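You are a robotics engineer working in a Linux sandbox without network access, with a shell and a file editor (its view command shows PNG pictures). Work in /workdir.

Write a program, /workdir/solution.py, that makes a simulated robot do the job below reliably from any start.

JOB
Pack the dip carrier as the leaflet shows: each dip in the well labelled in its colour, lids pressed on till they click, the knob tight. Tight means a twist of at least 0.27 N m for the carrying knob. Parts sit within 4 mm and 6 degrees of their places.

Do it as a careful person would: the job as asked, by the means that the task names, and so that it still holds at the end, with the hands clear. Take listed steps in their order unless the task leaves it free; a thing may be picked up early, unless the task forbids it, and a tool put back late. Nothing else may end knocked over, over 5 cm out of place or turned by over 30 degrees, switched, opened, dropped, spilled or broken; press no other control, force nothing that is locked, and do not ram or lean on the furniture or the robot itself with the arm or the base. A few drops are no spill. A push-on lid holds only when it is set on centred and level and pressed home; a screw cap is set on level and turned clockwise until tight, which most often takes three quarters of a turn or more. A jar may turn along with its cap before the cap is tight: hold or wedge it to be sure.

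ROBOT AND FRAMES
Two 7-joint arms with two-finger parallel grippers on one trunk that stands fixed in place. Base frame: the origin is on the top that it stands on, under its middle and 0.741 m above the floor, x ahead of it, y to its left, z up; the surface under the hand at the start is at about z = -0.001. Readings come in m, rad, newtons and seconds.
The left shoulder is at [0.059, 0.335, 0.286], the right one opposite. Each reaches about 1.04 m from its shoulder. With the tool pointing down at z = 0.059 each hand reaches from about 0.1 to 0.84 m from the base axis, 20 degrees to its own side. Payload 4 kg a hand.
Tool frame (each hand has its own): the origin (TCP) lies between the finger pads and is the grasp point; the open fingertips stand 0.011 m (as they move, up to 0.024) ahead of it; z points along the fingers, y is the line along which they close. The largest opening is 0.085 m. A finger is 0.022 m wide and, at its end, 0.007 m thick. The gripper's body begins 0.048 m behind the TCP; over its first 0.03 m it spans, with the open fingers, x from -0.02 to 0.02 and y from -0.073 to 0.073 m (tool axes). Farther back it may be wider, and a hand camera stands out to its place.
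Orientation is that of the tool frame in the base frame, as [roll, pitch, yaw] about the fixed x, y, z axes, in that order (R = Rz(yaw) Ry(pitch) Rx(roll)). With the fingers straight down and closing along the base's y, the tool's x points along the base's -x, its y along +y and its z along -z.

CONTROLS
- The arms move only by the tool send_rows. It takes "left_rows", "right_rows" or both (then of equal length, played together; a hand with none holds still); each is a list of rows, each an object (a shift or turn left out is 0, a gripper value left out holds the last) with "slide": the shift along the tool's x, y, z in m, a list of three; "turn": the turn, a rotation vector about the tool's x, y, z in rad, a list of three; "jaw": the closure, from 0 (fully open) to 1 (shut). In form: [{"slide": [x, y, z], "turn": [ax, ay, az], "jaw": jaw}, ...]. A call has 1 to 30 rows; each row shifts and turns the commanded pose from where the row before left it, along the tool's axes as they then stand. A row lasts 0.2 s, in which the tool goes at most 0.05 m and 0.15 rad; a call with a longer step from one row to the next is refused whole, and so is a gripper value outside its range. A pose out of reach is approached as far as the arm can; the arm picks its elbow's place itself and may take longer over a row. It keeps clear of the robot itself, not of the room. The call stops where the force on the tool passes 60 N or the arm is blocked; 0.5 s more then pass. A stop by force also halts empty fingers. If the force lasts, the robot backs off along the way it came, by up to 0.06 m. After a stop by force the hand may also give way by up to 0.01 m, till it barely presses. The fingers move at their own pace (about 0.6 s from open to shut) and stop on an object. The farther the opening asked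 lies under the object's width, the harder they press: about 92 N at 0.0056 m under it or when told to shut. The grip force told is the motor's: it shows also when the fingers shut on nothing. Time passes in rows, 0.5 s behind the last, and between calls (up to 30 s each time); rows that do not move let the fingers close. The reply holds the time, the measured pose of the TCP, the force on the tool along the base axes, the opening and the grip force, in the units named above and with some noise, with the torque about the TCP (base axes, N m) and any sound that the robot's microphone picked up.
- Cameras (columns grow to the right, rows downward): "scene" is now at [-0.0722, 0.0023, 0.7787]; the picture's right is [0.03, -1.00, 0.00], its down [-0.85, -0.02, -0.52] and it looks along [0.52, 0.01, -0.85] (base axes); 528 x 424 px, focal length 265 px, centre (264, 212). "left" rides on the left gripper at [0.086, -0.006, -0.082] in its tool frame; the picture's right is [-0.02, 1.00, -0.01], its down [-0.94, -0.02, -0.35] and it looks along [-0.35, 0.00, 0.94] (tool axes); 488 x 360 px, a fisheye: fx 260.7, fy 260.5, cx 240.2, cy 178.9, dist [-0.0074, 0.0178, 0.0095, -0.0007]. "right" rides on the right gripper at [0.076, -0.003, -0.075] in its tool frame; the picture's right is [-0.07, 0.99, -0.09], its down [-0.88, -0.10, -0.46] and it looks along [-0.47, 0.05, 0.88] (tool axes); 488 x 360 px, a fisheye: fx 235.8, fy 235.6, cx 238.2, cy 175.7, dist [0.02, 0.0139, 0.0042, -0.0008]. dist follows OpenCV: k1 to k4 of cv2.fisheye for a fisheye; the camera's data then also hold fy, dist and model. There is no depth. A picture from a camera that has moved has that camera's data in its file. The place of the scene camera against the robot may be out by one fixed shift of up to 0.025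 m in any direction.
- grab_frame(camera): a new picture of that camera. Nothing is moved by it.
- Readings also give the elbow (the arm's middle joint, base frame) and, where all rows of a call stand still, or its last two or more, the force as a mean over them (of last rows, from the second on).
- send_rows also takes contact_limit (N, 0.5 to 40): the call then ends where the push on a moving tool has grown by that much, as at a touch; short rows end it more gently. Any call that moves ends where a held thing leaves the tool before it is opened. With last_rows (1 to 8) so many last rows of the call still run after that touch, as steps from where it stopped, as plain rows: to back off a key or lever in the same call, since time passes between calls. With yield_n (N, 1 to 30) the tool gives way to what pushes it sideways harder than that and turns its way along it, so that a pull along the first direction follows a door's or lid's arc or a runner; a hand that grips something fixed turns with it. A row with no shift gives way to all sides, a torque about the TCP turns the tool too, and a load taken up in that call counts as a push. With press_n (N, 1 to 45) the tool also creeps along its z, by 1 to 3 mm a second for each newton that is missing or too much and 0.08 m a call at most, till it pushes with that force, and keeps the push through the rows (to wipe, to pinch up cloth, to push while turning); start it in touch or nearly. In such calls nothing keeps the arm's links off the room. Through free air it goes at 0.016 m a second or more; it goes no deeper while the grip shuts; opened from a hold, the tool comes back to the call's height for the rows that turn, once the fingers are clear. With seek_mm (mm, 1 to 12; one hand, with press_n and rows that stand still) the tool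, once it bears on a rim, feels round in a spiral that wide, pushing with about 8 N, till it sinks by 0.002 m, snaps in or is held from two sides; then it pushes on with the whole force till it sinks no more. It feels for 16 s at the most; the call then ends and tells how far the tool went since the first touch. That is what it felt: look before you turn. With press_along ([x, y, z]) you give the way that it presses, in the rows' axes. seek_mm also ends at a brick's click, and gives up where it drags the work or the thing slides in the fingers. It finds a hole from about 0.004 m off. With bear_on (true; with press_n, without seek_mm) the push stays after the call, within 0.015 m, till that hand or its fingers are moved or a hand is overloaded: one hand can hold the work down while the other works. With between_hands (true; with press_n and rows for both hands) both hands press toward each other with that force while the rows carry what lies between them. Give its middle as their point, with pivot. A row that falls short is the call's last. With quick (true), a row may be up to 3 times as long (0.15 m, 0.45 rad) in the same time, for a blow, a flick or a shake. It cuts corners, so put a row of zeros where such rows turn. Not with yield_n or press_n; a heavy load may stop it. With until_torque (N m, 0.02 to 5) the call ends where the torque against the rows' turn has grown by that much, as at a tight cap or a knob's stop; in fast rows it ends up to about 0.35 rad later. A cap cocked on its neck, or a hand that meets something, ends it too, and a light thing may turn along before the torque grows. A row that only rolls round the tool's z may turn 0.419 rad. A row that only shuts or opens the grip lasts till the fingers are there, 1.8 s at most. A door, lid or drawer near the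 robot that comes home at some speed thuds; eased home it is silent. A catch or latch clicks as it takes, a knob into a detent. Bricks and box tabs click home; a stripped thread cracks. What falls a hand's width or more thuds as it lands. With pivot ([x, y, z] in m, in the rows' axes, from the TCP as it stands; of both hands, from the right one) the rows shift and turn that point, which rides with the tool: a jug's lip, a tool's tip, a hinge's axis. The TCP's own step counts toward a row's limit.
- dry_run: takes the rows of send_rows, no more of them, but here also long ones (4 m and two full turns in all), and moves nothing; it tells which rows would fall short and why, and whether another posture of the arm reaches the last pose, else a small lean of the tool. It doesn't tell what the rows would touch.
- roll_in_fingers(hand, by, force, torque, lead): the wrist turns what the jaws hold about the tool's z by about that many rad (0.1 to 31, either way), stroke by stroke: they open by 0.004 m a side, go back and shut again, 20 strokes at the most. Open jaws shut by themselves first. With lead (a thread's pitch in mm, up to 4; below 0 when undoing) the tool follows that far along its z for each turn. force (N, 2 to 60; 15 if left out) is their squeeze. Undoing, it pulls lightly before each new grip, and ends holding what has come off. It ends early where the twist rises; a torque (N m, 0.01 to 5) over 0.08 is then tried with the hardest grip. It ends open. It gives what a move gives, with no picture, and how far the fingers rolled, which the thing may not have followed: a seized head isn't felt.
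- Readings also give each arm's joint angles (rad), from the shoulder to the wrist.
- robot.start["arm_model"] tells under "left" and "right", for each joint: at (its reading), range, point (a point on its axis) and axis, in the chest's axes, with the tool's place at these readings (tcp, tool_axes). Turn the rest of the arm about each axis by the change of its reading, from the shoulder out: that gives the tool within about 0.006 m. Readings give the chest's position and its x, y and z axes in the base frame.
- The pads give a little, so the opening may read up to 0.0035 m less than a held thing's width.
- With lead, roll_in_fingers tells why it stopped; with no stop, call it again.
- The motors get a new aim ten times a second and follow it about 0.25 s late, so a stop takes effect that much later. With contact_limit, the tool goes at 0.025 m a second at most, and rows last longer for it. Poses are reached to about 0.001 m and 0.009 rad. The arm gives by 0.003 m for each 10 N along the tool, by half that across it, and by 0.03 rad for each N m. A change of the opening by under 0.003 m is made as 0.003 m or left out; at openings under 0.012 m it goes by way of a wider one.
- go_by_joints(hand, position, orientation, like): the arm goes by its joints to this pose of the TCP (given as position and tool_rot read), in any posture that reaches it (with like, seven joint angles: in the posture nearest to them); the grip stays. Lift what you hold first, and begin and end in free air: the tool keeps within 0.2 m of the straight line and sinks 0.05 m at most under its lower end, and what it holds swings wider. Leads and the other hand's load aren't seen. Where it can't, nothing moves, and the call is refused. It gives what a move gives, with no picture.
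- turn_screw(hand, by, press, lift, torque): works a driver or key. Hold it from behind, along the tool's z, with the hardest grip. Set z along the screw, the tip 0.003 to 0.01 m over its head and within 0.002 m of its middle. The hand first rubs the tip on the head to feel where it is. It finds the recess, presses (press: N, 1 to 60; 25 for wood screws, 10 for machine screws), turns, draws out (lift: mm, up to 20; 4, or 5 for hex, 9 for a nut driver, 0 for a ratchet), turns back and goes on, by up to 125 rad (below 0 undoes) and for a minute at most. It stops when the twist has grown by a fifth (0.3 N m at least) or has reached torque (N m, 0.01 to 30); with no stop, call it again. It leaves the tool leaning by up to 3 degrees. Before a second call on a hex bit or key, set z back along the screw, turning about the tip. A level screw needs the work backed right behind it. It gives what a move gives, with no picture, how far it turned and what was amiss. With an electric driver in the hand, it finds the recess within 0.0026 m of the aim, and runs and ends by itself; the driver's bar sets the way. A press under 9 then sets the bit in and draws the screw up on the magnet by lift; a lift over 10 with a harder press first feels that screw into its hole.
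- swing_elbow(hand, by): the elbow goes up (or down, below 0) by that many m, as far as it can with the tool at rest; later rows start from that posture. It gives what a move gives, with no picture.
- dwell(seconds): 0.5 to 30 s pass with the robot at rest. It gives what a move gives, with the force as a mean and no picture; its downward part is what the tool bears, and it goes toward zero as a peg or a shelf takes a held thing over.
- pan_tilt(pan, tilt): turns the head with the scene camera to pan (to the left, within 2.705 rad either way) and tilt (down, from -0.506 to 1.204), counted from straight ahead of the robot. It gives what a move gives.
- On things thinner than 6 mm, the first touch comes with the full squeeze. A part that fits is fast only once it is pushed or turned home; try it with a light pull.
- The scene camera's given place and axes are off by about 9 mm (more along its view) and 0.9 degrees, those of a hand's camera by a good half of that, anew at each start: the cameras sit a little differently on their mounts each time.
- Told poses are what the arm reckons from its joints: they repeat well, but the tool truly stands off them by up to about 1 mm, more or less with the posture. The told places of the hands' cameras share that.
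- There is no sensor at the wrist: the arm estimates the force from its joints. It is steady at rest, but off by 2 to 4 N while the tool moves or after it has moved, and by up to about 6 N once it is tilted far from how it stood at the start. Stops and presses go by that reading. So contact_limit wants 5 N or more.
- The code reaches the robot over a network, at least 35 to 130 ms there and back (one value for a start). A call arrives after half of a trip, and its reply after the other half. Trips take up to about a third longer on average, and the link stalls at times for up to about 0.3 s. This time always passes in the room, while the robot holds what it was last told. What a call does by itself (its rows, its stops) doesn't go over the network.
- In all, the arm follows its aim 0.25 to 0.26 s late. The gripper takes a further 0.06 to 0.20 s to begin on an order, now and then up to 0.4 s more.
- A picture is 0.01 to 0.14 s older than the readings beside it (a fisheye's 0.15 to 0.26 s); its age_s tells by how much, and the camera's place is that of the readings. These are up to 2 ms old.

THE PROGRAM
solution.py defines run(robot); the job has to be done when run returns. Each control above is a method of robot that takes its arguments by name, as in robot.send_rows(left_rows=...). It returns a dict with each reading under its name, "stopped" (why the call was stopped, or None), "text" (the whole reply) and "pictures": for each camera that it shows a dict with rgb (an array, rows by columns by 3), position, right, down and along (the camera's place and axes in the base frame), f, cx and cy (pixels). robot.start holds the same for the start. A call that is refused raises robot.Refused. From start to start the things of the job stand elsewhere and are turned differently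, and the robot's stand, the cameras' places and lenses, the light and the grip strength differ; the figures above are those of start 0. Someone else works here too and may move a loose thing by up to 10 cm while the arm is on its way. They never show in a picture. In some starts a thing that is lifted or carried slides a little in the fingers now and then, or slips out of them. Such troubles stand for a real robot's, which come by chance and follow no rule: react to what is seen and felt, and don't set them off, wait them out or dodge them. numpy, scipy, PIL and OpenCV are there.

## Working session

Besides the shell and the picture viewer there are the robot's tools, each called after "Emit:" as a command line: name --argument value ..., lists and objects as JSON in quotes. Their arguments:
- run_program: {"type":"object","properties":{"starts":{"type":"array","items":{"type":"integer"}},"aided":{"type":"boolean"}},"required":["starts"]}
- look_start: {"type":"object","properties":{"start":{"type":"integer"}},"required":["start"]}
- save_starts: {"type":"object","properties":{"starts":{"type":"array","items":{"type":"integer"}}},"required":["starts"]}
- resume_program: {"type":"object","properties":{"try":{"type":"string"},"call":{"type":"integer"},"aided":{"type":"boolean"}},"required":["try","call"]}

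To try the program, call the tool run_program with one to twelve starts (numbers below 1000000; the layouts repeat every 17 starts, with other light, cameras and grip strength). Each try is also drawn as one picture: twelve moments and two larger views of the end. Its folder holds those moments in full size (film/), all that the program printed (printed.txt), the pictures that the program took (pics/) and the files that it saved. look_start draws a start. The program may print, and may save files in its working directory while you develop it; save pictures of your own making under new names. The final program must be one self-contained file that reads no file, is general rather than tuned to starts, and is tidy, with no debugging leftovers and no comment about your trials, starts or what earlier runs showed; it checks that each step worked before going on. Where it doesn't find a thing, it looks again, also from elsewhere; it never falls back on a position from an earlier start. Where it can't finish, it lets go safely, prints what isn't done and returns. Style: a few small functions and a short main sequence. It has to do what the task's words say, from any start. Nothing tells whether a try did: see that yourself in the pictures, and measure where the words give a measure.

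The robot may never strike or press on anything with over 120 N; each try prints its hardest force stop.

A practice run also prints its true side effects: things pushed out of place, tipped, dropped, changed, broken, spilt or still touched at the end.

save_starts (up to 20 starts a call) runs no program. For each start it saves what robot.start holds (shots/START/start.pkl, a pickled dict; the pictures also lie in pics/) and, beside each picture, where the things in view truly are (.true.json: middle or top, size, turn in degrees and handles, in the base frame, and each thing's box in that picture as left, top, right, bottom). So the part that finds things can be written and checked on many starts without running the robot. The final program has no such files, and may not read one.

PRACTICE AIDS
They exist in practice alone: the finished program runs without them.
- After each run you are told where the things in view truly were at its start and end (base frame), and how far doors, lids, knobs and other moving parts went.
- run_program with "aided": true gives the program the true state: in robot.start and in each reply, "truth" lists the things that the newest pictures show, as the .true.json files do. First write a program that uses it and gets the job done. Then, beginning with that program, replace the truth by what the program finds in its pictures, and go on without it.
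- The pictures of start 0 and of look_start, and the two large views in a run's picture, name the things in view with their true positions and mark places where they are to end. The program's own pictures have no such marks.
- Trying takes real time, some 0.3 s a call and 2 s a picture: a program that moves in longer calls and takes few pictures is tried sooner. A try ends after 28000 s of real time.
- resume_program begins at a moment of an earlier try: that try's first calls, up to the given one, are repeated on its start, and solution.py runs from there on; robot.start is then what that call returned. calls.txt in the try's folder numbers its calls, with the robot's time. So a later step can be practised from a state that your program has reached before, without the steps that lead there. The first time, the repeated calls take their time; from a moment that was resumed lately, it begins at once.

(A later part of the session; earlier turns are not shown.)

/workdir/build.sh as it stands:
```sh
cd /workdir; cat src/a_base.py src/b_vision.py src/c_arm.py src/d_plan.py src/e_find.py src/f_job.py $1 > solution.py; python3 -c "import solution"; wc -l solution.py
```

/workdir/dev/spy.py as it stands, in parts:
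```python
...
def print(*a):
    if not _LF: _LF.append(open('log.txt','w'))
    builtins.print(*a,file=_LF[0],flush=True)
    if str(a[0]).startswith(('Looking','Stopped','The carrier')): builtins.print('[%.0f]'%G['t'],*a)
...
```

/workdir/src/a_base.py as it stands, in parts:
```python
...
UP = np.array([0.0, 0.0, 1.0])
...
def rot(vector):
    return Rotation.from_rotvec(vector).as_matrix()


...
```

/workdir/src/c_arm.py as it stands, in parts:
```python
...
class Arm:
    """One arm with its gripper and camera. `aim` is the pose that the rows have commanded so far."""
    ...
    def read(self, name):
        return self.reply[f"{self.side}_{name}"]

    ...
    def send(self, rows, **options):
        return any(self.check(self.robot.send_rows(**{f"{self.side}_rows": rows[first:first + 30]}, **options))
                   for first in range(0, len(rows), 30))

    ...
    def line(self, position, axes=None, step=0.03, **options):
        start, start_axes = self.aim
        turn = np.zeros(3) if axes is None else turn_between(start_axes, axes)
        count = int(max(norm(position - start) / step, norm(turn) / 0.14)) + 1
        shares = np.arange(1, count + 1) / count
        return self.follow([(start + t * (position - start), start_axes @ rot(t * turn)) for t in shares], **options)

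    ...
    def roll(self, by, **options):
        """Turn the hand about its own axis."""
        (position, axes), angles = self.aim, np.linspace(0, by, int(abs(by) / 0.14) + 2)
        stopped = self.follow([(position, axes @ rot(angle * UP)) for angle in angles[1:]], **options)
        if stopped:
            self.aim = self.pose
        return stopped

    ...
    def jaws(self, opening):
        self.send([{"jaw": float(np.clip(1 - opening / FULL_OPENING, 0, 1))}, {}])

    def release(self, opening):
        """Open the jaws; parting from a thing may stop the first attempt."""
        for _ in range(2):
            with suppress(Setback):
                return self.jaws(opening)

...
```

Emit:
run_program --starts '[17,18,20,23,24,25,27,28,31,33]' --aided true

```text
start 17: the program ran to its end; ended at 1012 s after 616 calls; force stops 0; side effects: none; picture: runs/028_start17/film.png
truly, at the start (base frame, m): dip carrier middle [0.399, 0.028, 0.037], turned -76.0 degrees; barbecue dip middle [0.463, 0.404, 0.027], turned -31.0 degrees; garlic dip middle [0.249, 0.428, 0.027], turned 35.0 degrees; chili dip middle [0.338, 0.223, 0.027], turned -10.0 degrees; mustard dip middle [0.315, 0.33, 0.027], turned -86.0 degrees; herb dip middle [0.328, 0.418, 0.027], turned 71.0 degrees; curry dip middle [0.271, 0.237, 0.027], turned -93.0 degrees; keeper disc middle [0.454, 0.304, 0.018], turned 101.0 degrees; dip lid middle [0.251, -0.155, 0.012], turned 115.0 degrees; dip lid middle [0.303, -0.263, 0.015], turned -95.0 degrees; dip lid middle [0.297, -0.391, 0.013], turned 23.0 degrees; dip lid middle [0.341, -0.171, 0.015], turned -65.0 degrees; dip lid middle [0.461, -0.18, 0.015], turned -151.0 degrees; dip lid middle [0.44, -0.27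, 0.015], turned 88.0 degrees; carrying knob middle [0.501, -0.306, 0.029], turned 67.0 degrees; dip lid board middle [0.399, -0.253, 0.004], turned -81.0 degrees
truly, at the end (base frame, m): dip carrier middle [0.399, 0.028, 0.037], turned -76.0 degrees; barbecue dip middle [0.33, 0.011, 0.023], turned -76.0 degrees; garlic dip middle [0.38, -0.04, 0.023], turned -40.0 degrees; chili dip middle [0.448, -0.023, 0.029], turned -42.0 degrees; mustard dip middle [0.469, 0.046, 0.023], turned -123.0 degrees; herb dip middle [0.419, 0.098, 0.023], turned 4.0 degrees; curry dip middle [0.351, 0.08, 0.023], turned -115.0 degrees; keeper disc middle [0.454, 0.304, 0.018], turned 101.0 degrees; dip lid middle [0.251, -0.155, 0.012], turned 115.0 degrees; dip lid middle [0.303, -0.263, 0.015], turned -95.0 degrees; dip lid middle [0.297, -0.391, 0.013], turned 23.0 degrees; dip lid middle [0.341, -0.171, 0.015], turned -65.0 degrees; dip lid middle [0.461, -0.18, 0.015], turned -151.0 degrees; dip lid middle [0.44, -0.27, 0.015], turned 88.0 degrees; carrying knob middle [0.501, -0.306, 0.029], turned 67.0 degrees; dip pot board middle [0.377, 0.326, 0.004], turned -90.0 degrees
[208] Looking again, since the dip is not where it was.
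[282] Looking again, since the dip is not seen on its seat.
[510] Looking again, since no loose dip is to be seen.
[608] Looking again, since no loose dip is to be seen.
[705] Looking again, since no loose dip is to be seen.
[800] Looking again, since no loose dip is to be seen.
[902] Looking again, since no loose dip is to be seen.
[1007] Stopped, since no loose dip is to be seen. Not done: 1 x dip, 6 x lid, 1 x keeper disc, 1 x knob.

start 18: the program ran to its end; ended at 1168 s after 766 calls; force stops 0; side effects: none; picture: runs/028_start18/film.png
truly, at the start (base frame, m): dip carrier middle [0.413, 0.116, 0.029], turned -109.0 degrees; barbecue dip middle [0.536, 0.465, 0.02], turned -132.0 degrees; garlic dip middle [0.328, 0.47, 0.02], turned -82.0 degrees; chili dip middle [0.344, 0.298, 0.02], turned 71.0 degrees; mustard dip middle [0.398, 0.274, 0.02], turned -147.0 degrees; herb dip middle [0.349, 0.386, 0.02], turned -165.0 degrees; curry dip middle [0.436, 0.438, 0.02], turned 149.0 degrees; keeper disc middle [0.53, 0.317, 0.01], turned 170.0 degrees; dip lid middle [0.293, -0.093, 0.008], turned 78.0 degrees; dip lid middle [0.494, -0.26, 0.008], turned 22.0 degrees; dip lid middle [0.298, -0.222, 0.008], turned -157.0 degrees; dip lid middle [0.403, -0.082, 0.008], turned -137.0 degrees; dip lid middle [0.414, -0.18, 0.008], turned 122.0 degrees; dip lid middle [0.363, -0.249, 0.008], turned 21.0 degrees; carrying knob middle [0.484, -0.187, 0.022], turned -102.0 degrees; dip pot board middle [0.448, 0.361, -0.002], turned -95.0 degrees
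truly, at the end (base frame, m): dip carrier middle [0.407, 0.12, 0.029], turned -116.0 degrees; barbecue dip middle [0.346, 0.148, 0.016], turned 162.0 degrees; garlic dip middle [0.35, 0.083, 0.016], turned -136.0 degrees; chili dip middle [0.411, 0.052, 0.016], turned 36.0 degrees; mustard dip middle [0.467, 0.09, 0.016], turned 170.0 degrees; herb dip middle [0.463, 0.157, 0.016], turned 167.0 degrees; curry dip middle [0.401, 0.186, 0.016], turned 105.0 degrees; keeper disc middle [0.407, 0.119, 0.045], turned -2.0 degrees; dip lid middle [0.35, 0.083, 0.032], turned 76.0 degrees; dip lid middle [0.463, 0.157, 0.032], turned 74.0 degrees; dip lid middle [0.401, 0.186, 0.032], turned -164.0 degrees; dip lid middle [0.411, 0.052, 0.032], turned -100.0 degrees; dip lid middle [0.346, 0.148, 0.032], turned 154.0 degrees; dip lid middle [0.467, 0.09, 0.032], turned 52.0 degrees; carrying knob middle [0.407, 0.12, 0.071], turned 86.0 degrees; dip leaflet middle [0.663, 0.066, 0.126], turned -95.0 degrees
[1166] The carrier is packed and its knob is tight.

start 20: the program ran to its end; ended at 1161 s after 784 calls; force stops 0; side effects: none; picture: runs/028_start20/film.png
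truly, at the start (base frame, m): dip carrier middle [0.347, 0.028, 0.029], turned -86.0 degrees; barbecue dip middle [0.196, 0.415, 0.018], turned 4.0 degrees; garlic dip middle [0.415, 0.388, 0.018], turned 89.0 degrees; chili dip middle [0.254, 0.239, 0.018], turned 54.0 degrees; mustard dip middle [0.2, 0.301, 0.018], turned 146.0 degrees; herb dip middle [0.321, 0.223, 0.018], turned 103.0 degrees; curry dip middle [0.31, 0.317, 0.018], turned -47.0 degrees; keeper disc middle [0.408, 0.264, 0.008], turned -127.0 degrees; dip lid middle [0.48, -0.305, 0.005], turned 138.0 degrees; dip lid middle [0.461, -0.198, 0.005], turned 110.0 degrees; dip lid middle [0.29, -0.385, 0.005], turned 15.0 degrees; dip lid middle [0.367, -0.201, 0.005], turned 16.0 degrees; dip lid middle [0.337, -0.298, 0.005], turned -45.0 degrees; dip lid middle [0.437, -0.372, 0.005], turned -7.0 degrees; carrying knob middle [0.257, -0.223, 0.02], turned 139.0 degrees; dip leaflet middle [0.609, 0.051, 0.123], turned -84.0 degrees
truly, at the end (base frame, m): dip carrier middle [0.352, 0.029, 0.029], turned -88.0 degrees; barbecue dip middle [0.28, 0.026, 0.014], turned -133.0 degrees; garlic dip middle [0.319, -0.035, 0.014], turned 20.0 degrees; chili dip middle [0.39, -0.032, 0.014], turned 29.0 degrees; mustard dip middle [0.423, 0.032, 0.014], turned 91.0 degrees; herb dip middle [0.386, 0.092, 0.014], turned 56.0 degrees; curry dip middle [0.315, 0.089, 0.014], turned -87.0 degrees; keeper disc middle [0.352, 0.03, 0.045], turned -174.0 degrees; dip lid middle [0.386, 0.092, 0.031], turned 121.0 degrees; dip lid middle [0.39, -0.032, 0.031], turned 139.0 degrees; dip lid middle [0.315, 0.089, 0.031], turned 81.0 degrees; dip lid middle [0.423, 0.032, 0.031], turned 67.0 degrees;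 dip lid middle [0.319, -0.035, 0.031], turned -54.0 degrees; dip lid middle [0.28, 0.026, 0.031], turned 65.0 degrees; carrying knob middle [0.352, 0.029, 0.073], turned 135.0 degrees; dip leaflet middle [0.609, 0.051, 0.123], turned -84.0 degrees
[1159] The carrier is packed and its knob is tight.

start 23: the program ran to its end; ended at 1551 s after 981 calls; force stops 0; side effects: none; picture: runs/028_start23/film.png
truly, at the start (base frame, m): dip carrier middle [0.402, -0.029, 0.029], turned 102.0 degrees; barbecue dip middle [0.354, 0.236, 0.019], turned -70.0 degrees; garlic dip middle [0.371, 0.16, 0.019], turned -100.0 degrees; chili dip middle [0.312, 0.175, 0.019], turned 79.0 degrees; mustard dip middle [0.509, 0.291, 0.019], turned 122.0 degrees; herb dip middle [0.371, 0.322, 0.019], turned -77.0 degrees; curry dip middle [0.317, 0.292, 0.019], turned 49.0 degrees; keeper disc middle [0.475, 0.189, 0.01], turned -110.0 degrees; dip lid middle [0.272, -0.285, 0.003], turned 128.0 degrees; dip lid middle [0.535, -0.401, 0.007], turned -102.0 degrees; dip lid middle [0.335, -0.395, 0.007], turned 129.0 degrees; dip lid middle [0.382, -0.25, 0.007], turned -71.0 degrees; dip lid middle [0.403, -0.357, 0.007], turned -165.0 degrees; dip lid middle [0.438, -0.435, 0.007], turned 20.0 degrees; carrying knob middle [0.524, -0.274, 0.021], turned -72.0 degrees; dip leaflet middle [0.651, -0.038, 0.125], turned -88.0 degrees
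truly, at the end (base frame, m): dip carrier middle [0.407, -0.027, 0.029], turned 101.0 degrees; barbecue dip middle [0.475, -0.015, 0.015], turned -79.0 degrees; garlic dip middle [0.431, 0.037, 0.015], turned -124.0 degrees; chili dip middle [0.363, 0.024, 0.015], turned 70.0 degrees; mustard dip middle [0.34, -0.04, 0.015], turned 68.0 degrees; herb dip middle [0.385, -0.093, 0.015], turned -130.0 degrees; curry dip middle [0.452, -0.079, 0.015], turned 33.0 degrees; keeper disc middle [0.408, -0.027, 0.045], turned -96.0 degrees; dip lid middle [0.431, 0.037, 0.031], turned 113.0 degrees; dip lid middle [0.452, -0.079, 0.031], turned -51.0 degrees; dip lid middle [0.385, -0.093, 0.031], turned 143.0 degrees; dip lid middle [0.34, -0.04, 0.031], turned 3.0 degrees; dip lid middle [0.475, -0.015, 0.031], turned -77.0 degrees; dip lid middle [0.363, 0.024, 0.031], turned 94.0 degrees; carrying knob middle [0.407, -0.027, 0.071], turned 13.0 degrees; dip leaflet middle [0.651, -0.038, 0.125], turned -88.0 degrees
[233] Looking again, since parts have been moved.
[311] Looking again, since parts have been moved.
[350] Looking again, since parts have been moved.
[395] Looking again, since parts have been moved.
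[503] Looking again, since parts have been moved.
[547] Looking again, since parts have been moved.
[587] Looking again, since parts have been moved.
[1548] The carrier is packed and its knob is tight.

start 24: the program ran to its end; ended at 1333 s after 927 calls; force stops 0; side effects: none; picture: runs/028_start24/film.png
truly, at the start (base frame, m): dip carrier middle [0.419, 0.105, 0.031], turned -88.0 degrees; barbecue dip middle [0.378, 0.293, 0.021], turned 143.0 degrees; garlic dip middle [0.378, 0.393, 0.021], turned -99.0 degrees; chili dip middle [0.317, 0.293, 0.021], turned -50.0 degrees; mustard dip middle [0.524, 0.476, 0.021], turned -179.0 degrees; herb dip middle [0.304, 0.436, 0.021], turned 80.0 degrees; curry dip middle [0.444, 0.469, 0.021], turned -10.0 degrees; keeper disc middle [0.52, 0.325, 0.012], turned 136.0 degrees; dip lid middle [0.284, -0.099, 0.006], turned 141.0 degrees; dip lid middle [0.417, -0.294, 0.009], turned -44.0 degrees; dip lid middle [0.49, -0.251, 0.009], turned -12.0 degrees; dip lid middle [0.401, -0.109, 0.009], turned -93.0 degrees; dip lid middle [0.339, -0.304, 0.009], turned 154.0 degrees; dip lid middle [0.503, -0.089, 0.009], turned -18.0 degrees; carrying knob middle [0.445, -0.181, 0.023], turned 43.0 degrees; dip lid board middle [0.434, -0.193, -0.001], turned -89.0 degrees
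truly, at the end (base frame, m): dip carrier middle [0.4, 0.11, 0.031], turned -105.0 degrees; barbecue dip middle [0.331, 0.127, 0.017], turned 104.0 degrees; garlic dip middle [0.35, 0.061, 0.017], turned 171.0 degrees; chili dip middle [0.417, 0.042, 0.017], turned -119.0 degrees; mustard dip middle [0.467, 0.091, 0.017], turned 121.0 degrees; herb dip middle [0.448, 0.159, 0.017], turned -19.0 degrees; curry dip middle [0.38, 0.177, 0.017], turned -79.0 degrees; keeper disc middle [0.4, 0.111, 0.047], turned -127.0 degrees; dip lid middle [0.38, 0.177, 0.033], turned -173.0 degrees; dip lid middle [0.417, 0.042, 0.033], turned -26.0 degrees; dip lid middle [0.467, 0.091, 0.033], turned 55.0 degrees; dip lid middle [0.35, 0.061, 0.033], turned -102.0 degrees; dip lid middle [0.331, 0.127, 0.033], turned -154.0 degrees; dip lid middle [0.448, 0.159, 0.033], turned -111.0 degrees; carrying knob middle [0.4, 0.11, 0.074], turned -17.0 degrees; dip leaflet middle [0.666, 0.088, 0.126], turned -89.0 degrees
[218] Looking again, since the dip is not where it was.
[1202] Looking again, since the knob is not where it was.
[1331] The carrier is packed and its knob is tight.

start 25: the program ran to its end; ended at 1524 s after 1078 calls; force stops 0; side effects: none; picture: runs/028_start25/film.png
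truly, at the start (base frame, m): dip carrier middle [0.413, 0.044, 0.036], turned -70.0 degrees; barbecue dip middle [0.29, 0.313, 0.027], turned 103.0 degrees; garlic dip middle [0.358, 0.413, 0.027], turned -107.0 degrees; chili dip middle [0.39, 0.301, 0.027], turned -112.0 degrees; mustard dip middle [0.451, 0.402, 0.027], turned -60.0 degrees; herb dip middle [0.38, 0.23, 0.027], turned 38.0 degrees; curry dip middle [0.301, 0.227, 0.027], turned 8.0 degrees; keeper disc middle [0.484, 0.291, 0.017], turned 11.0 degrees; dip lid middle [0.52, -0.21, 0.014], turned -161.0 degrees; dip lid middle [0.558, -0.304, 0.014], turned 1.0 degrees; dip lid middle [0.339, -0.324, 0.014], turned 50.0 degrees; dip lid middle [0.454, -0.148, 0.014], turned -101.0 degrees; dip lid middle [0.411, -0.29, 0.014], turned 148.0 degrees; dip lid middle [0.318, -0.193, 0.014], turned 30.0 degrees; carrying knob middle [0.516, -0.133, 0.029], turned 34.0 degrees; dip pot board middle [0.409, 0.316, 0.004], turned -85.0 degrees
truly, at the end (base frame, m): dip carrier middle [0.413, 0.044, 0.036], turned -70.0 degrees; barbecue dip middle [0.348, 0.019, 0.022], turned 11.0 degrees; garlic dip middle [0.402, -0.026, 0.022], turned 136.0 degrees; chili dip middle [0.465, -0.001, 0.022], turned 171.0 degrees; mustard dip middle [0.479, 0.068, 0.022], turned -82.0 degrees; herb dip middle [0.425, 0.112, 0.022], turned 8.0 degrees; curry dip middle [0.361, 0.088, 0.022], turned 0.0 degrees; keeper disc middle [0.484, 0.291, 0.017], turned 11.0 degrees; dip lid middle [0.516, -0.212, 0.014], turned -170.0 degrees; dip lid middle [0.442, 0.025, 0.035], turned 70.0 degrees; dip lid middle [0.409, -0.239, 0.014], turned 4.0 degrees; dip lid middle [0.402, -0.026, 0.038], turned -113.0 degrees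; dip lid middle [0.411, -0.296, 0.014], turned 149.0 degrees; dip lid middle [0.348, 0.019, 0.038], turned 96.0 degrees; carrying knob middle [0.516, -0.133, 0.029], turned 34.0 degrees; dip lid board middle [0.463, -0.237, 0.004], turned -80.0 degrees
[431] Looking again, since a lid did not click.
[638] Looking again, since the lid does not go down on its seat.
[847] Looking again, since the lid does not go down on its seat.
[1001] Looking again, since the lid does not go down on its seat.
[1160] Looking again, since the lid does not go down on its seat.
[1320] Looking again, since the lid does not go down on its seat.
[1395] Looking again, since stopped in row 9 (right hand): the held thing left the tool; the commanded pose is now the measured one.
[1522] Stopped, since the lid does not go down on its seat. Not done: 4 x lid, 1 x keeper disc, 1 x knob.

start 27: the program ran to its end; ended at 1120 s after 636 calls; force stops 0; side effects: none; picture: runs/028_start27/film.png
truly, at the start (base frame, m): dip carrier middle [0.393, -0.01, 0.031], turned -92.0 degrees; barbecue dip middle [0.377, 0.333, 0.02], turned 78.0 degrees; garlic dip middle [0.303, 0.385, 0.02], turned 53.0 degrees; chili dip middle [0.38, 0.175, 0.02], turned 99.0 degrees; mustard dip middle [0.4, 0.268, 0.02], turned -64.0 degrees; herb dip middle [0.312, 0.196, 0.02], turned -44.0 degrees; curry dip middle [0.295, 0.293, 0.02], turned 40.0 degrees; keeper disc middle [0.493, 0.223, 0.009], turned -147.0 degrees; dip lid middle [0.27, -0.195, 0.006], turned 30.0 degrees; dip lid middle [0.311, -0.267, 0.006], turned -72.0 degrees; dip lid middle [0.329, -0.355, 0.006], turned 87.0 degrees; dip lid middle [0.382, -0.209, 0.006], turned 68.0 degrees; dip lid middle [0.419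, -0.278, 0.006], turned 164.0 degrees; dip lid middle [0.516, -0.258, 0.006], turned -157.0 degrees; carrying knob middle [0.462, -0.351, 0.022], turned -35.0 degrees; dip lid board middle [0.4, -0.266, -0.004], turned -86.0 degrees
truly, at the end (base frame, m): dip carrier middle [0.394, -0.01, 0.031], turned -92.0 degrees; barbecue dip middle [0.32, -0.007, 0.016], turned 25.0 degrees; garlic dip middle [0.353, -0.072, 0.016], turned -26.0 degrees; chili dip middle [0.428, -0.077, 0.016], turned 83.0 degrees; mustard dip middle [0.468, -0.012, 0.016], turned -35.0 degrees; herb dip middle [0.434, 0.052, 0.016], turned -82.0 degrees; curry dip middle [0.36, 0.055, 0.016], turned -11.0 degrees; keeper disc middle [0.394, -0.009, 0.048], turned -125.0 degrees; dip lid middle [0.32, -0.007, 0.034], turned 106.0 degrees; dip lid middle [0.468, -0.012, 0.034], turned -19.0 degrees; dip lid middle [0.36, 0.055, 0.034], turned 147.0 degrees; dip lid middle [0.353, -0.072, 0.034], turned 44.0 degrees; dip lid middle [0.428, -0.077, 0.034], turned 179.0 degrees; dip lid middle [0.434, 0.052, 0.034], turned 150.0 degrees; carrying knob middle [0.394, -0.01, 0.077], turned -27.0 degrees; dip leaflet middle [0.649, -0.023, 0.124], turned -93.0 degrees
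[1118] The carrier is packed and its knob is tight.

start 28: the program ran to its end; ended at 972 s after 591 calls; force stops 0; side effects: none; picture: runs/028_start28/film.png
truly, at the start (base frame, m): dip carrier middle [0.423, 0.129, 0.032], turned -83.0 degrees; barbecue dip middle [0.445, 0.489, 0.02], turned -147.0 degrees; garlic dip middle [0.365, 0.424, 0.02], turned 34.0 degrees; chili dip middle [0.367, 0.307, 0.02], turned 86.0 degrees; mustard dip middle [0.305, 0.475, 0.02], turned 18.0 degrees; herb dip middle [0.282, 0.398, 0.02], turned 129.0 degrees; curry dip middle [0.289, 0.315, 0.02], turned 54.0 degrees; keeper disc middle [0.473, 0.382, 0.009], turned -15.0 degrees; dip lid middle [0.336, -0.232, 0.006], turned 132.0 degrees; dip lid middle [0.538, -0.036, 0.006], turned 50.0 degrees; dip lid middle [0.457, -0.219, 0.006], turned -26.0 degrees; dip lid middle [0.459, -0.043, 0.006], turned -128.0 degrees; dip lid middle [0.356, -0.081, 0.006], turned -50.0 degrees; dip lid middle [0.56, -0.151, 0.006], turned -88.0 degrees; carrying knob middle [0.448, -0.142, 0.022], turned -34.0 degrees; dip lid board middle [0.46, -0.147, -0.004], turned -83.0 degrees
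truly, at the end (base frame, m): dip carrier middle [0.423, 0.127, 0.032], turned -84.0 degrees; barbecue dip middle [0.347, 0.119, 0.017], turned 159.0 degrees; garlic dip middle [0.392, 0.057, 0.017], turned -34.0 degrees; chili dip middle [0.469, 0.066, 0.017], turned 64.0 degrees; mustard dip middle [0.5, 0.137, 0.017], turned -66.0 degrees; herb dip middle [0.454, 0.199, 0.017], turned 46.0 degrees; curry dip middle [0.378, 0.19, 0.017], turned 9.0 degrees; keeper disc middle [0.422, 0.128, 0.05], turned -47.0 degrees; dip lid middle [0.469, 0.066, 0.035], turned 117.0 degrees; dip lid middle [0.378, 0.19, 0.035], turned 64.0 degrees; dip lid middle [0.347, 0.119, 0.035], turned 48.0 degrees; dip lid middle [0.5, 0.137, 0.035], turned -16.0 degrees; dip lid middle [0.392, 0.057, 0.035], turned -51.0 degrees; dip lid middle [0.454, 0.199, 0.035], turned -43.0 degrees; carrying knob middle [0.423, 0.127, 0.08], turned -79.0 degrees; dip leaflet middle [0.667, 0.158, 0.123], turned -83.0 degrees
[970] The carrier is packed and its knob is tight.

start 31: the program ran to its end; ended at 1407 s after 880 calls; force stops 0; side effects: none; picture: runs/028_start31/film.png
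truly, at the start (base frame, m): dip carrier middle [0.386, 0.044, 0.032], turned -76.0 degrees; barbecue dip middle [0.251, 0.408, 0.023], turned 62.0 degrees; garlic dip middle [0.347, 0.393, 0.023], turned -57.0 degrees; chili dip middle [0.369, 0.233, 0.023], turned -65.0 degrees; mustard dip middle [0.3, 0.232, 0.023], turned -19.0 degrees; herb dip middle [0.43, 0.396, 0.023], turned 27.0 degrees; curry dip middle [0.344, 0.307, 0.023], turned -142.0 degrees; keeper disc middle [0.451, 0.264, 0.013], turned 2.0 degrees; dip lid middle [0.318, -0.141, 0.01], turned -30.0 degrees; dip lid middle [0.298, -0.227, 0.01], turned -131.0 degrees; dip lid middle [0.562, -0.214, 0.007], turned 165.0 degrees; dip lid middle [0.433, -0.135, 0.01], turned -35.0 degrees; dip lid middle [0.335, -0.319, 0.01], turned -145.0 degrees; dip lid middle [0.467, -0.291, 0.01], turned 30.0 degrees; carrying knob middle [0.505, -0.151, 0.025], turned 81.0 degrees; dip leaflet middle [0.636, 0.069, 0.128], turned -85.0 degrees
truly, at the end (base frame, m): dip carrier middle [0.392, 0.046, 0.032], turned -79.0 degrees; barbecue dip middle [0.324, 0.032, 0.018], turned -121.0 degrees; garlic dip middle [0.369, -0.02, 0.018], turned -120.0 degrees; chili dip middle [0.437, -0.006, 0.018], turned -106.0 degrees; mustard dip middle [0.459, 0.058, 0.018], turned -36.0 degrees; herb dip middle [0.414, 0.11, 0.018], turned -43.0 degrees; curry dip middle [0.346, 0.098, 0.018], turned -167.0 degrees; keeper disc middle [0.392, 0.047, 0.047], turned -46.0 degrees; dip lid middle [0.324, 0.032, 0.034], turned 27.0 degrees; dip lid middle [0.346, 0.098, 0.034], turned -97.0 degrees; dip lid middle [0.414, 0.11, 0.034], turned 126.0 degrees; dip lid middle [0.437, -0.006, 0.034], turned -22.0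 degrees; dip lid middle [0.369, -0.02, 0.034], turned -148.0 degrees; dip lid middle [0.459, 0.058, 0.034], turned 103.0 degrees; carrying knob middle [0.392, 0.046, 0.074], turned -73.0 degrees; dip leaflet middle [0.636, 0.069, 0.128], turned -85.0 degrees
[162] Looking again, since parts have been moved.
[291] Looking again, since parts have been moved.
[1405] The carrier is packed and its knob is tight.

start 33: the program ran to its end; ended at 1358 s after 908 calls; force stops 0; side effects: none; picture: runs/028_start33/film.png
truly, at the start (base frame, m): dip carrier middle [0.328, -0.062, 0.035], turned 5.0 degrees; barbecue dip middle [0.473, 0.304, 0.026], turned -158.0 degrees; garlic dip middle [0.326, 0.158, 0.026], turned 23.0 degrees; chili dip middle [0.265, 0.156, 0.026], turned -171.0 degrees; mustard dip middle [0.284, 0.255, 0.026], turned -21.0 degrees; herb dip middle [0.3, 0.339, 0.027], turned -68.0 degrees; curry dip middle [0.346, 0.34, 0.026], turned 167.0 degrees; keeper disc middle [0.438, 0.149, 0.017], turned -134.0 degrees; dip lid middle [0.405, -0.279, 0.014], turned 152.0 degrees; dip lid middle [0.198, -0.299, 0.014], turned 96.0 degrees; dip lid middle [0.197, -0.433, 0.011], turned -175.0 degrees; dip lid middle [0.329, -0.226, 0.014], turned -3.0 degrees; dip lid middle [0.37, -0.459, 0.011], turned -145.0 degrees; dip lid middle [0.29, -0.458, 0.01], turned -8.0 degrees; carrying knob middle [0.378, -0.395, 0.028], turned 168.0 degrees; dip lid board middle [0.319, -0.323, 0.004], turned -97.0 degrees
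truly, at the end (base frame, m): dip carrier middle [0.324, -0.059, 0.035], turned 1.0 degrees; barbecue dip middle [0.325, -0.125, 0.022], turned 144.0 degrees; garlic dip middle [0.382, -0.092, 0.022], turned 42.0 degrees; chili dip middle [0.381, -0.025, 0.022], turned 140.0 degrees; mustard dip middle [0.322, 0.007, 0.022], turned -54.0 degrees; herb dip middle [0.266, -0.026, 0.022], turned 144.0 degrees; curry dip middle [0.266, -0.094, 0.022], turned 73.0 degrees; keeper disc middle [0.324, -0.058, 0.05], turned -160.0 degrees; dip lid middle [0.382, -0.092, 0.037], turned 66.0 degrees; dip lid middle [0.322, 0.007, 0.037], turned 99.0 degrees; dip lid middle [0.266, -0.026, 0.037], turned -7.0 degrees; dip lid middle [0.325, -0.125, 0.037], turned -7.0 degrees; dip lid middle [0.381, -0.025, 0.037], turned 33.0 degrees; dip lid middle [0.266, -0.094, 0.037], turned -170.0 degrees; carrying knob middle [0.324, -0.059, 0.076], turned -98.0 degrees; dip leaflet middle [0.59, -0.078, 0.132], turned -97.0 degrees
[235] Looking again, since the fingers closed on no dip.
[638] Looking again, since stopped in row 7 (right hand): the held thing left the tool; the commanded pose is now the measured one.
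[664] Looking again, since the lid is not where it was.
[1356] The carrier is packed and its knob is tight.
```

```bash
cd /workdir; grep -v "^survey\|^carrier\|^cal" runs/028_start17/log.txt | sed -n '1,16p' | cut -c1-170; echo; grep -v "^survey\|^carrier\|^cal" runs/028_start25/log.txt | sed -n '21,42p' | cut -c1-170; for s in 18 20 23 24 27 28 31 33; do echo == $s; grep "wring\|braced" runs/028_start$s/log.txt | sed 's/(\[.*\], .*) //' | cut -c1-130; done
```

```text
[177 c100 v26] dip well 3 left [0.4637 0.4043 0.0475] tilt 0.0 lean 0.0 cost 0.0 ledge 0 barbecu err [0.7 0.3 2.8] tilt 0
     grip -0.4 mm 2.2 N
     inhand [-0.5 -0.1  1.9] deg [ 0.   0.1 -0. ] before: err [ 0.5 -0.3  2.4] tilt 0 after: err [0.2 0.1 0.4] tilt 0
     seated True contact -1.1 [ 1.2 -0.6 -1. ] 5.4 barbecu err [ 0.9  1.  -0.4] tilt 0
Looking again, since the dip is not where it was.
[256 c153 v43] dip well 5 left [0.3586 0.2896 0.0409] tilt 10.1 lean 0.0 cost 2.5 ledge 0 chili d err [-1.4 -2.4 -3.5] tilt 0
     grip 0.9 mm 2.8 N
     inhand [-0.2 -0.1 -0.5] deg [ 0.4 -0.4 -0. ] before: err [-1.8 -1.  -4.8] tilt 10 after: err [-1.8 -0.7 -4.3] tilt 10
Looking again, since the dip is not seen on its seat.
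[390 c239 v69] dip well 1 left [0.3276 0.4189 0.044 ] tilt 0.0 lean 0.0 cost 0.0 ledge 0 herb di err [-0.4  0.9 -0.7] tilt 0
     grip 0.3 mm 2.5 N
     inhand [-0.1 -0.1 -1.3] deg [-0.1 -0.1 -0. ] before: err [ 0.1  0.7 -1.8] tilt 0 after: err [ 0.1  0.8 -0.5] tilt 0
     seated True contact -1.2 [ 0.1  0.6 -1.5] 1.1 herb di err [-0.2  0.4 -1.5] tilt 0
[423 c263 v74] dip well 0 left [0.3153 0.3302 0.0449] tilt 0.0 lean 0.0 cost 0.4 ledge 0 mustard err [0.3 0.2 0.2] tilt 0
     grip 0.3 mm 2.0 N
     inhand [-0.4 -0.1  0. ] deg [ 0.2 -0.7 -0. ] before: err [ 0.2  0.3 -0.7] tilt 0 after: err [-0.3  0.7 -0.7] tilt 0

[343 c219 v51] dip well 3 left [0.2895 0.313  0.0442] tilt 0.0 lean -0.1 cost 1.9 ledge 0 barbecu err [-0.5 -0.   0.1] tilt 0
     grip -0.2 mm 4.0 N
     inhand [ 0.   0.2 -0.6] deg [-0.  -0.1  0. ] before: err [-0.5  0.1 -0.1] tilt 0 after: err [-0.8  0.   0.4] tilt 0
     seated True contact -0.2 [ 0.2 -1.   0.4] 1.4 barbecu err [-0.4  1.1  1.1] tilt 0
[392 c248 v56] lid well 5 right [ 0.5572 -0.3049  0.0202] tilt 0.0 lean 0.0 cost 0.3 ledge 0 dip lid err [-0.8 -0.9  1.4] tilt 0
     grip -0.8 mm 20.2 N
     inhand [-0.  -0.  -0.1] deg [-0.2 -0.3 -0. ] before: err [ 0.2 -0.8  1. ] tilt 0 after: err [ 0.1 -0.8  1.1] tilt 0
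Looking again, since a lid did not click.
[536 c343 v81] lid well 4 right [ 0.4535 -0.1491  0.0203] tilt 0.0 lean 0.0 cost 0.4 ledge 0 dip lid err [-0.5 -1.1  1.5] tilt 0
     grip -0.4 mm 20.0 N
     inhand [-0.2  0.1 -1. ] deg [-0.1  1.9 -0. ] before: err [-0.5 -0.6  1.7] tilt 0 after: err [-0.6 -0.8  2.8] tilt 0
     pressed [-7.1, -3.5, 34.2]
[577 c375 v85] lid well 5 right [ 0.5193 -0.2107  0.0205] tilt 0.0 lean 0.0 cost 0.3 ledge 0 dip lid err [-0.7 -0.7  1.7] tilt 0
     grip -0.4 mm 18.5 N
     inhand [-0.2  0.1 -0.7] deg [0.5 2.  0. ] before: err [-0.1 -0.4  1.7] tilt 0 after: err [-0.1 -0.5  2.4] tilt 0
     inhand [ 0.1 -0.1  1.1] deg [ 1.1  2.8 -0. ] before: err [-0.3 -0.4  2.8] tilt 1 after: err [-0.2 -0.1  1.7] tilt 1
     inhand [-0.   0.1 -0.4] deg [-1.1 -5.4 -0.1] before: err [-0.3 -0.1  1.3] tilt 4 after: err [-0.6 -0.5  1.7] tilt 4
     inhand [-0.1  0.1 -0.6] deg [-0.3  3.   0. ] before: err [-0.3 -0.7  1.3] tilt 2 after: err [-0.2 -0.6  1.9] tilt 2
     inhand [ 0.   0.  -0.1] deg [-0.3 -0.6  0. ] before: err [-0.2 -0.4  1.8] tilt 1 after: err [-0.1 -0.4  1.9] tilt 1
Looking again, since the lid does not go down on its seat.
[734 c489 v114] lid well 3 right [ 0.3177 -0.1937  0.0208] tilt 0.0 lean 0.0 cost 0.4 ledge 0 dip lid err [-0.3 -0.7  2. ] tilt 0
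     grip -0.8 mm 18.3 N
== 18
[763 c493] braced left [-4.7, 0.0, 26.2] short 9.3
     wring -0.01 [0.4138 0.1163 0.1002] [0.1, 0.14, 0.15, 0.14, 0.17, 0.19, 0.1, 0.09, 0.08, 0.03, -0.02, -0.01]
     wring 0.52 [0.4134 0.1165 0.0927] [-0.02, 0.1, -0.02, 0.02, 0.06, 0.21, 0.34, 0.28, 0.51, 0.62, 0.11]
     wring 0.39 [0.4105 0.1151 0.0924] [0.11, 0.37, 0.53, 0.4, 0.51, 0.29, 0.5, 0.25, 0.46, 0.55, 0.45, 0.06]
     wring 0.57 [0.4131 0.1177 0.0925] [0.03, 0.41, 0.31, 0.32, 0.35, 0.52, 0.61, 0.04]
     wring 0.63 [0.4135 0.1183 0.0932] [0.04, 0.59, -0.04]
== 20
[806 c526] braced right [1.1, -2.3, 23.9] short 10.1
     wring 0.04 [0.3476 0.0288 0.0974] [0.1, 0.01, 0.05, 0.05, 0.09, 0.04, 0.04, 0.09, -0.03, 0.09, 0.1, 0.06]
     wring 0.38 [0.3488 0.0303 0.0934] [-0.09, 0.17, -0.01, -0.04, -0.18, 0.18, 0.32, 0.18, 0.38, 0.38, 0.31, -0.07]
     wring 0.39 [0.35   0.0272 0.0954] [-0.15, 0.06, 0.05, 0.21, 0.21, 0.36, 0.32, 0.16, 0.15, 0.27, 0.24, -0.15]
     wring 0.47 [0.3504 0.0285 0.0943] [-0.1, 0.24, 0.45, -0.02]
     wring 0.64 [0.3521 0.0292 0.0943] [-0.02, 0.5, 0.71, 0.07]
== 23
[1156 c716] braced right [-4.0, -4.1, 24.8] short 9.8
     wring 0.22 [ 0.4033 -0.0253  0.0916] [-0.02, 0.25, 0.52, 0.26, 0.38, 0.18, 0.35, -0.02, 0.31, 0.38, 0.32, 0.1]
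     wring 0.15 [ 0.4036 -0.0285  0.0927] [-0.05, 0.06, -0.15, -0.06, 0.27, 0.39, 0.34, 0.3, 0.28, 0.01, 0.19, 0.03]
     wring 0.45 [ 0.4062 -0.0272  0.0921] [-0.01, 0.07, 0.02, 0.02, 0.31, 0.51, 0.56, 0.11]
     wring 0.43 [ 0.4052 -0.028   0.0928] [0.11, 0.36, 0.35, 0.23, 0.13, 0.28, 0.2, 0.21, 0.28, 0.3, 0.29, -0.14]
== 24
[788 c543] braced left [-2.7, 0.9, 26.0] short 9.8
     wring 0.00 [0.4217 0.1062 0.0976] [0.17, -0.11, 0.16, 0.14, 0.19, 0.21, 0.09, 0.36, 0.17, 0.17, 0.17, 0.17]
     wring 0.37 [0.4196 0.1063 0.0942] [0.06, 0.28, 0.41, 0.18, 0.32, 0.3, 0.43, 0.41, 0.51, 0.45, 0.49, 0.12]
     wring 0.33 [0.4208 0.1068 0.0962] [0.02, 0.6, 0.27]
     wring 0.36 [0.4197 0.1057 0.0945] [0.25, 0.56, 0.48, 0.71, 0.68, 0.61, 0.53, 0.59, 0.65, 0.64, 0.49, 0.14]
     wring 0.50 [0.417  0.1085 0.0949] [0.09, 0.54, 0.68, 0.18]
     wring 0.67 [0.4162 0.1078 0.0949] [0.18, 0.84, 0.17]
[1250 c862] braced left [-2.3, 2.2, 23.1] short 9.8
     wring 0.70 [0.4008 0.1106 0.0952] [0.21, 0.72, 0.98, 0.28]
     wring 0.55 [0.4021 0.1109 0.0952] [0.29, 0.62, 0.75, 0.8, 0.85, 0.3]
== 27
[820 c512] braced right [0.7, -3.2, 24.0] short 9.5
     wring 0.47 [ 0.3937 -0.01    0.0975] [-0.22, 0.29, 0.35, -0.11]
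     wring 0.62 [ 0.3943 -0.0099  0.0974] [-0.11, 0.32, 0.31, 0.6, -0.02]
== 28
[687 c462] braced left [0.9, 6.3, 25.9] short 9.7
     wring 0.56 [0.4222 0.1286 0.1021] [-0.1, 0.07, 0.21, 0.23, 0.27, 0.34, 0.48, -0.08]
     wring 0.74 [0.4222 0.1288 0.1022] [-0.08, 0.62, -0.13]
== 31
[993 c608] braced right [-2.1, -4.7, 23.2] short 9.8
     wring 0.01 [0.3863 0.0456 0.1012] [0.05, 0.02, 0.09, 0.05, 0.04, 0.09, 0.18, 0.16, 0.09, 0.04, 0.03, 0.02]
     wring 0.01 [0.3859 0.0456 0.0987] [0.07, -0.02, 0.15, 0.09, 0.07, 0.08, 0.16, 0.21, 0.1, 0.35, 0.28, 0.27]
     wring 0.42 [0.3864 0.0458 0.0954] [0.17, 0.4, 0.26, 0.35, 0.43, 0.49, 0.57, 0.25, 0.38, 0.6, 0.62, 0.2]
     wring 0.64 [0.3881 0.0508 0.0948] [0.2, 0.53, 0.48, 0.41, 0.7, 0.36, 0.21, 0.63, 0.8, 0.16]
== 33
[964 c635] braced left [-3.5, 5.5, 23.4] short 9.5
     wring -0.00 [ 0.3303 -0.0612  0.103 ] [0.09, 0.09, 0.11, 0.15, 0.14, 0.07, 0.09, -0.02, -0.01, -0.04, -0.09, -0.08]
     wring -0.02 [ 0.33   -0.061   0.1026] [-0.16, -0.07, -0.07, -0.12, -0.17, -0.14, -0.07, -0.12, -0.11, -0.09, -0.2, -0.19]
     wring 0.47 [ 0.3304 -0.061   0.0958] [-0.13, 0.07, 0.18, 0.27, 0.1, 0.15, 0.41, 0.43, -0.04]
     wring 0.48 [ 0.3298 -0.0639  0.0959] [-0.04, 0.26, 0.44, 0.41, 0.15, 0.38, 0.06, 0.17, 0.18, 0.17, 0.39, -0.09]
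```

```bash
cd /workdir && python3 - <<'E'
for s,a,b in((23,745,790),(24,605,660),(18,560,610)):
    L=[l.split() for l in open(f'runs/028_start{s}/calls.txt') if l[0].isdigit()]
    T={int(l[0]):float(l[1]) for l in L}
    print(s,' '.join(f'{i}:{T[i]-T[i-1]:.1f}' for i in range(a,b) if T[i]-T[i-1]>1.05))
E
for s in 18 20 23 24 27 28 31 33; do echo $s $(grep -o "scale=np.float64(......" runs/028_start$s/log.txt | sed -n 2p) $(grep -A1 "knob well" runs/028_start$s/log.txt | grep "  grip") $(grep "knob well" runs/028_start$s/log.txt | sed -n 2p | cut -d' ' -f7); done
```

```text
23 745:2.2 746:6.0 748:1.6 749:7.7 750:1.2 751:6.0 753:1.6 754:6.5 755:1.2 756:6.0 758:1.2 759:8.4 760:1.5 761:6.0 763:1.2 764:6.0 765:1.5 766:6.0 768:1.3 769:7.6 770:1.3 771:6.0 773:1.7 774:5.6 775:1.4 779:1.3
24 607:1.2 648:1.2 653:6.4 655:1.2 656:6.7 657:1.9 658:6.0
18 567:1.2 572:4.6 574:1.2 575:6.0 576:1.4 577:6.0 579:1.2 580:6.8 581:2.0 582:6.0 584:1.4 585:6.1 586:1.2 587:6.0 589:1.6 590:8.1 591:1.2 592:6.0 594:1.4 595:11.2 596:1.9 597:6.1 599:1.2 600:6.4 601:1.2 602:6.0 604:1.2 605:2.6 606:1.3
18 scale=np.float64(0.9580 grip -0.2 mm 19.9 N right
20 scale=np.float64(1.0194 grip -0.3 mm 17.1 N left
23 scale=np.float64(0.9717 grip -0.4 mm 17.7 N left
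24 scale=np.float64(0.9933 grip -0.4 mm 28.9 N right
27 scale=np.float64(1.0590 grip -0.1 mm 22.8 N left
28 scale=np.float64(1.0946 grip -0.2 mm 31.8 N right
31 scale=np.float64(0.9722 grip -0.0 mm 25.2 N left
33 scale=np.float64(0.9471 grip -0.5 mm 19.2 N right
```

```bash
cd /workdir && cat > dev/x_tight.py <<'E'

np.set_printoptions(precision=2, suppress=True, linewidth=200)
def run(robot):
    side=min(('left','right'),key=lambda h:-robot.start[h+'_grip_width']); arm=Arm(robot,side); start,axes=arm.aim; W=arm.read('grip_width')-0.012; other='left' if side=='right' else 'right'
    def tru():
        T=robot.grab_frame(camera=side)['truth']; g=lambda n:[t for t in T if t['name'].endswith(n)][0]
        return np.array([(g('carrier')['yaw']-g('knob')['yaw'])%360,g('carrier')['yaw'],*np.multiply(g('carrier')['centre'][:2],1e3)])
    def rd(n=3):
        T=[arm.read('ft_torque')[2]]
        for _ in range(n): arm.send([{}]); T.append(arm.read('ft_torque')[2])
        return np.array(T)
    def rel(): arm.release(W+0.012); return rd(1).mean()
    arm.jaws(W-0.0035); arm.roll(3.7,until_torque=0.3); print('stop',tru(),rd()-rel()); arm.line(start,axes@rot(1.5*UP)); arm.line(start,axes@rot(0.9*UP))
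    arm.jaws(W-0.0035); arm.roll(-0.7); rel(); t0=tru(); print('loose',t0)
    arm.jaws(W-0.0022); print('light',arm.read('gripper_force'))
    for i in range(9): arm.roll(0.1); print('  ',tru()-t0,rd(2))
    print('  slack',rel())
    for sq,ang in((0.0028,1.2),(0.0035,1.2),(0.0042,1.2),(0.005,1.2),(0.01,1.2),(0.0035,1.6),(0.005,1.6)):
        back=np.radians((tru()[0]-t0[0]+180)%360-180); arm.jaws(W-0.0045); arm.roll(-back); rel(); t1=tru()
        arm.line(start+np.append(t1[2:]-t0[2:],0)/1e3,axes@rot(0.3*UP),settle=True)
        arm.jaws(W-sq); f=arm.read('gripper_force'); arm.roll(ang); r=rd(); h=arm.reply[other+'_force']; s=rel()
        print('sq %.1f %.0f N ang %.0f'%(sq*1e3,f,np.degrees(ang)),'from',t1-t0,'by',tru()-t1,r-s,h)
_c=Arm.check
def _k(s,r):
    if r['stopped'] and 'left the tool' in r['stopped']: s.reply=r; s.aim=s.pose; print('   LEFT',s.read('gripper_force')); return False
    return _c(s,r)
Arm.check=_k
E
sh build.sh dev/x_tight.py
```

```text
1236 solution.py
```

Emit:
resume_program --try "028_start23" --call 772 --aided true

```text
start 23: the program ran to its end; ended at 1500 s after 159 calls; force stops 0; side effects: dips carrier is still touched; picture: runs/029_start23/film.png
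truly, at the start (base frame, m): dip carrier middle [0.402, -0.029, 0.029], turned 102.0 degrees; barbecue dip middle [0.354, 0.236, 0.019], turned -70.0 degrees; garlic dip middle [0.371, 0.16, 0.019], turned -100.0 degrees; chili dip middle [0.312, 0.175, 0.019], turned 79.0 degrees; mustard dip middle [0.509, 0.291, 0.019], turned 122.0 degrees; herb dip middle [0.371, 0.322, 0.019], turned -77.0 degrees; curry dip middle [0.317, 0.292, 0.019], turned 49.0 degrees; keeper disc middle [0.475, 0.189, 0.01], turned -110.0 degrees; dip lid middle [0.272, -0.285, 0.003], turned 128.0 degrees; dip lid middle [0.535, -0.401, 0.007], turned -102.0 degrees; dip lid middle [0.335, -0.395, 0.007], turned 129.0 degrees; dip lid middle [0.382, -0.25, 0.007], turned -71.0 degrees; dip lid middle [0.403, -0.357, 0.007], turned -165.0 degrees; dip lid middle [0.438, -0.435, 0.007], turned 20.0 degrees; carrying knob middle [0.524, -0.274, 0.021], turned -72.0 degrees; dip leaflet middle [0.651, -0.038, 0.125], turned -88.0 degrees
truly, at the end (base frame, m): dip carrier middle [0.457, -0.026, 0.029], turned 74.0 degrees; barbecue dip middle [0.522, -0.046, 0.015], turned -106.0 degrees; garlic dip middle [0.505, 0.021, 0.015], turned -150.0 degrees; chili dip middle [0.441, 0.04, 0.015], turned 44.0 degrees; mustard dip middle [0.391, -0.007, 0.015], turned 41.0 degrees; herb dip middle [0.408, -0.074, 0.015], turned -157.0 degrees; curry dip middle [0.473, -0.092, 0.015], turned 6.0 degrees; keeper disc middle [0.458, -0.026, 0.045], turned -122.0 degrees; dip lid middle [0.505, 0.021, 0.031], turned 86.0 degrees; dip lid middle [0.473, -0.092, 0.031], turned -78.0 degrees; dip lid middle [0.408, -0.074, 0.031], turned 116.0 degrees; dip lid middle [0.391, -0.007, 0.031],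 turned -24.0 degrees; dip lid middle [0.522, -0.046, 0.031], turned -104.0 degrees; dip lid middle [0.441, 0.04, 0.031], turned 67.0 degrees; carrying knob middle [0.457, -0.026, 0.071], turned -17.0 degrees; dip lid board middle [0.427, -0.333, -0.003], turned -82.0 degrees
stop [ 73. 102. 404. -28.] [ 0.21 -0.23  0.23  0.28]
loose [ 33. 102. 404. -28.]
light 16.7
   [6. 0. 0. 0.] [-0.01 -0.02 -0.03]
   [11.  0.  0.  0.] [0.08 0.05 0.04]
   [17.  0.  0.  0.] [0.05 0.06 0.03]
   [23.  0.  0.  0.] [0.05 0.04 0.06]
   [29.  0.  0.  0.] [-0.01  0.   -0.01]
   [34.  0.  0.  0.] [0.06 0.12 0.08]
   [40.  0.  1.  0.] [0.17 0.01 0.02]
   [44. -1.  1.  0.] [0.55 0.25 0.14]
   [47. -1.  1.  0.] [0.59 0.26 0.26]
  slack -0.08
sq 2.8 18 N ang 69 from [ 5.  2. -1.  0.] by [47. -4.  3.  2.] [0.48 0.31 0.01 0.15] [-3.9, -1.9, 24.7]
sq 3.5 17 N ang 69 from [14.  5. -3. -2.] by [36. -9.  9.  4.] [0.53 0.13 0.24 0.36] [-1.2, -0.7, 24.1]
sq 4.2 21 N ang 69 from [ 1. -3.  5.  2.] by [51. -3.  6.  1.] [ 0.55  0.47 -0.07 -0.24] [-0.9, -0.8, 25.4]
sq 5.0 24 N ang 69 from [ 7. -3.  6.  2.] by [50. -6.  6.  2.] [0.24 0.38 0.3  0.17] [-6.6, -2.2, 25.9]
sq 10.0 33 N ang 69 from [ 8. -1.  5.  1.] by [51. -7.  7.  2.] [0.75 0.52 0.26 0.51] [-3.8, -2.7, 25.6]
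   LEFT 0.9
sq 3.5 18 N ang 92 from [58.  5. -5. -3.] by [  1. -12.  20.   1.] [-0.06 -0.07 -0.06 -0.06] [-0.6, -8.4, 23.9]
sq 5.0 1 N ang 92 from [ 58. -12.  24.   4.] by [  0. -16.  29.  -2.] [0.12 0.11 0.14 0.1 ] [1.1, 2.7, 26.4]
```

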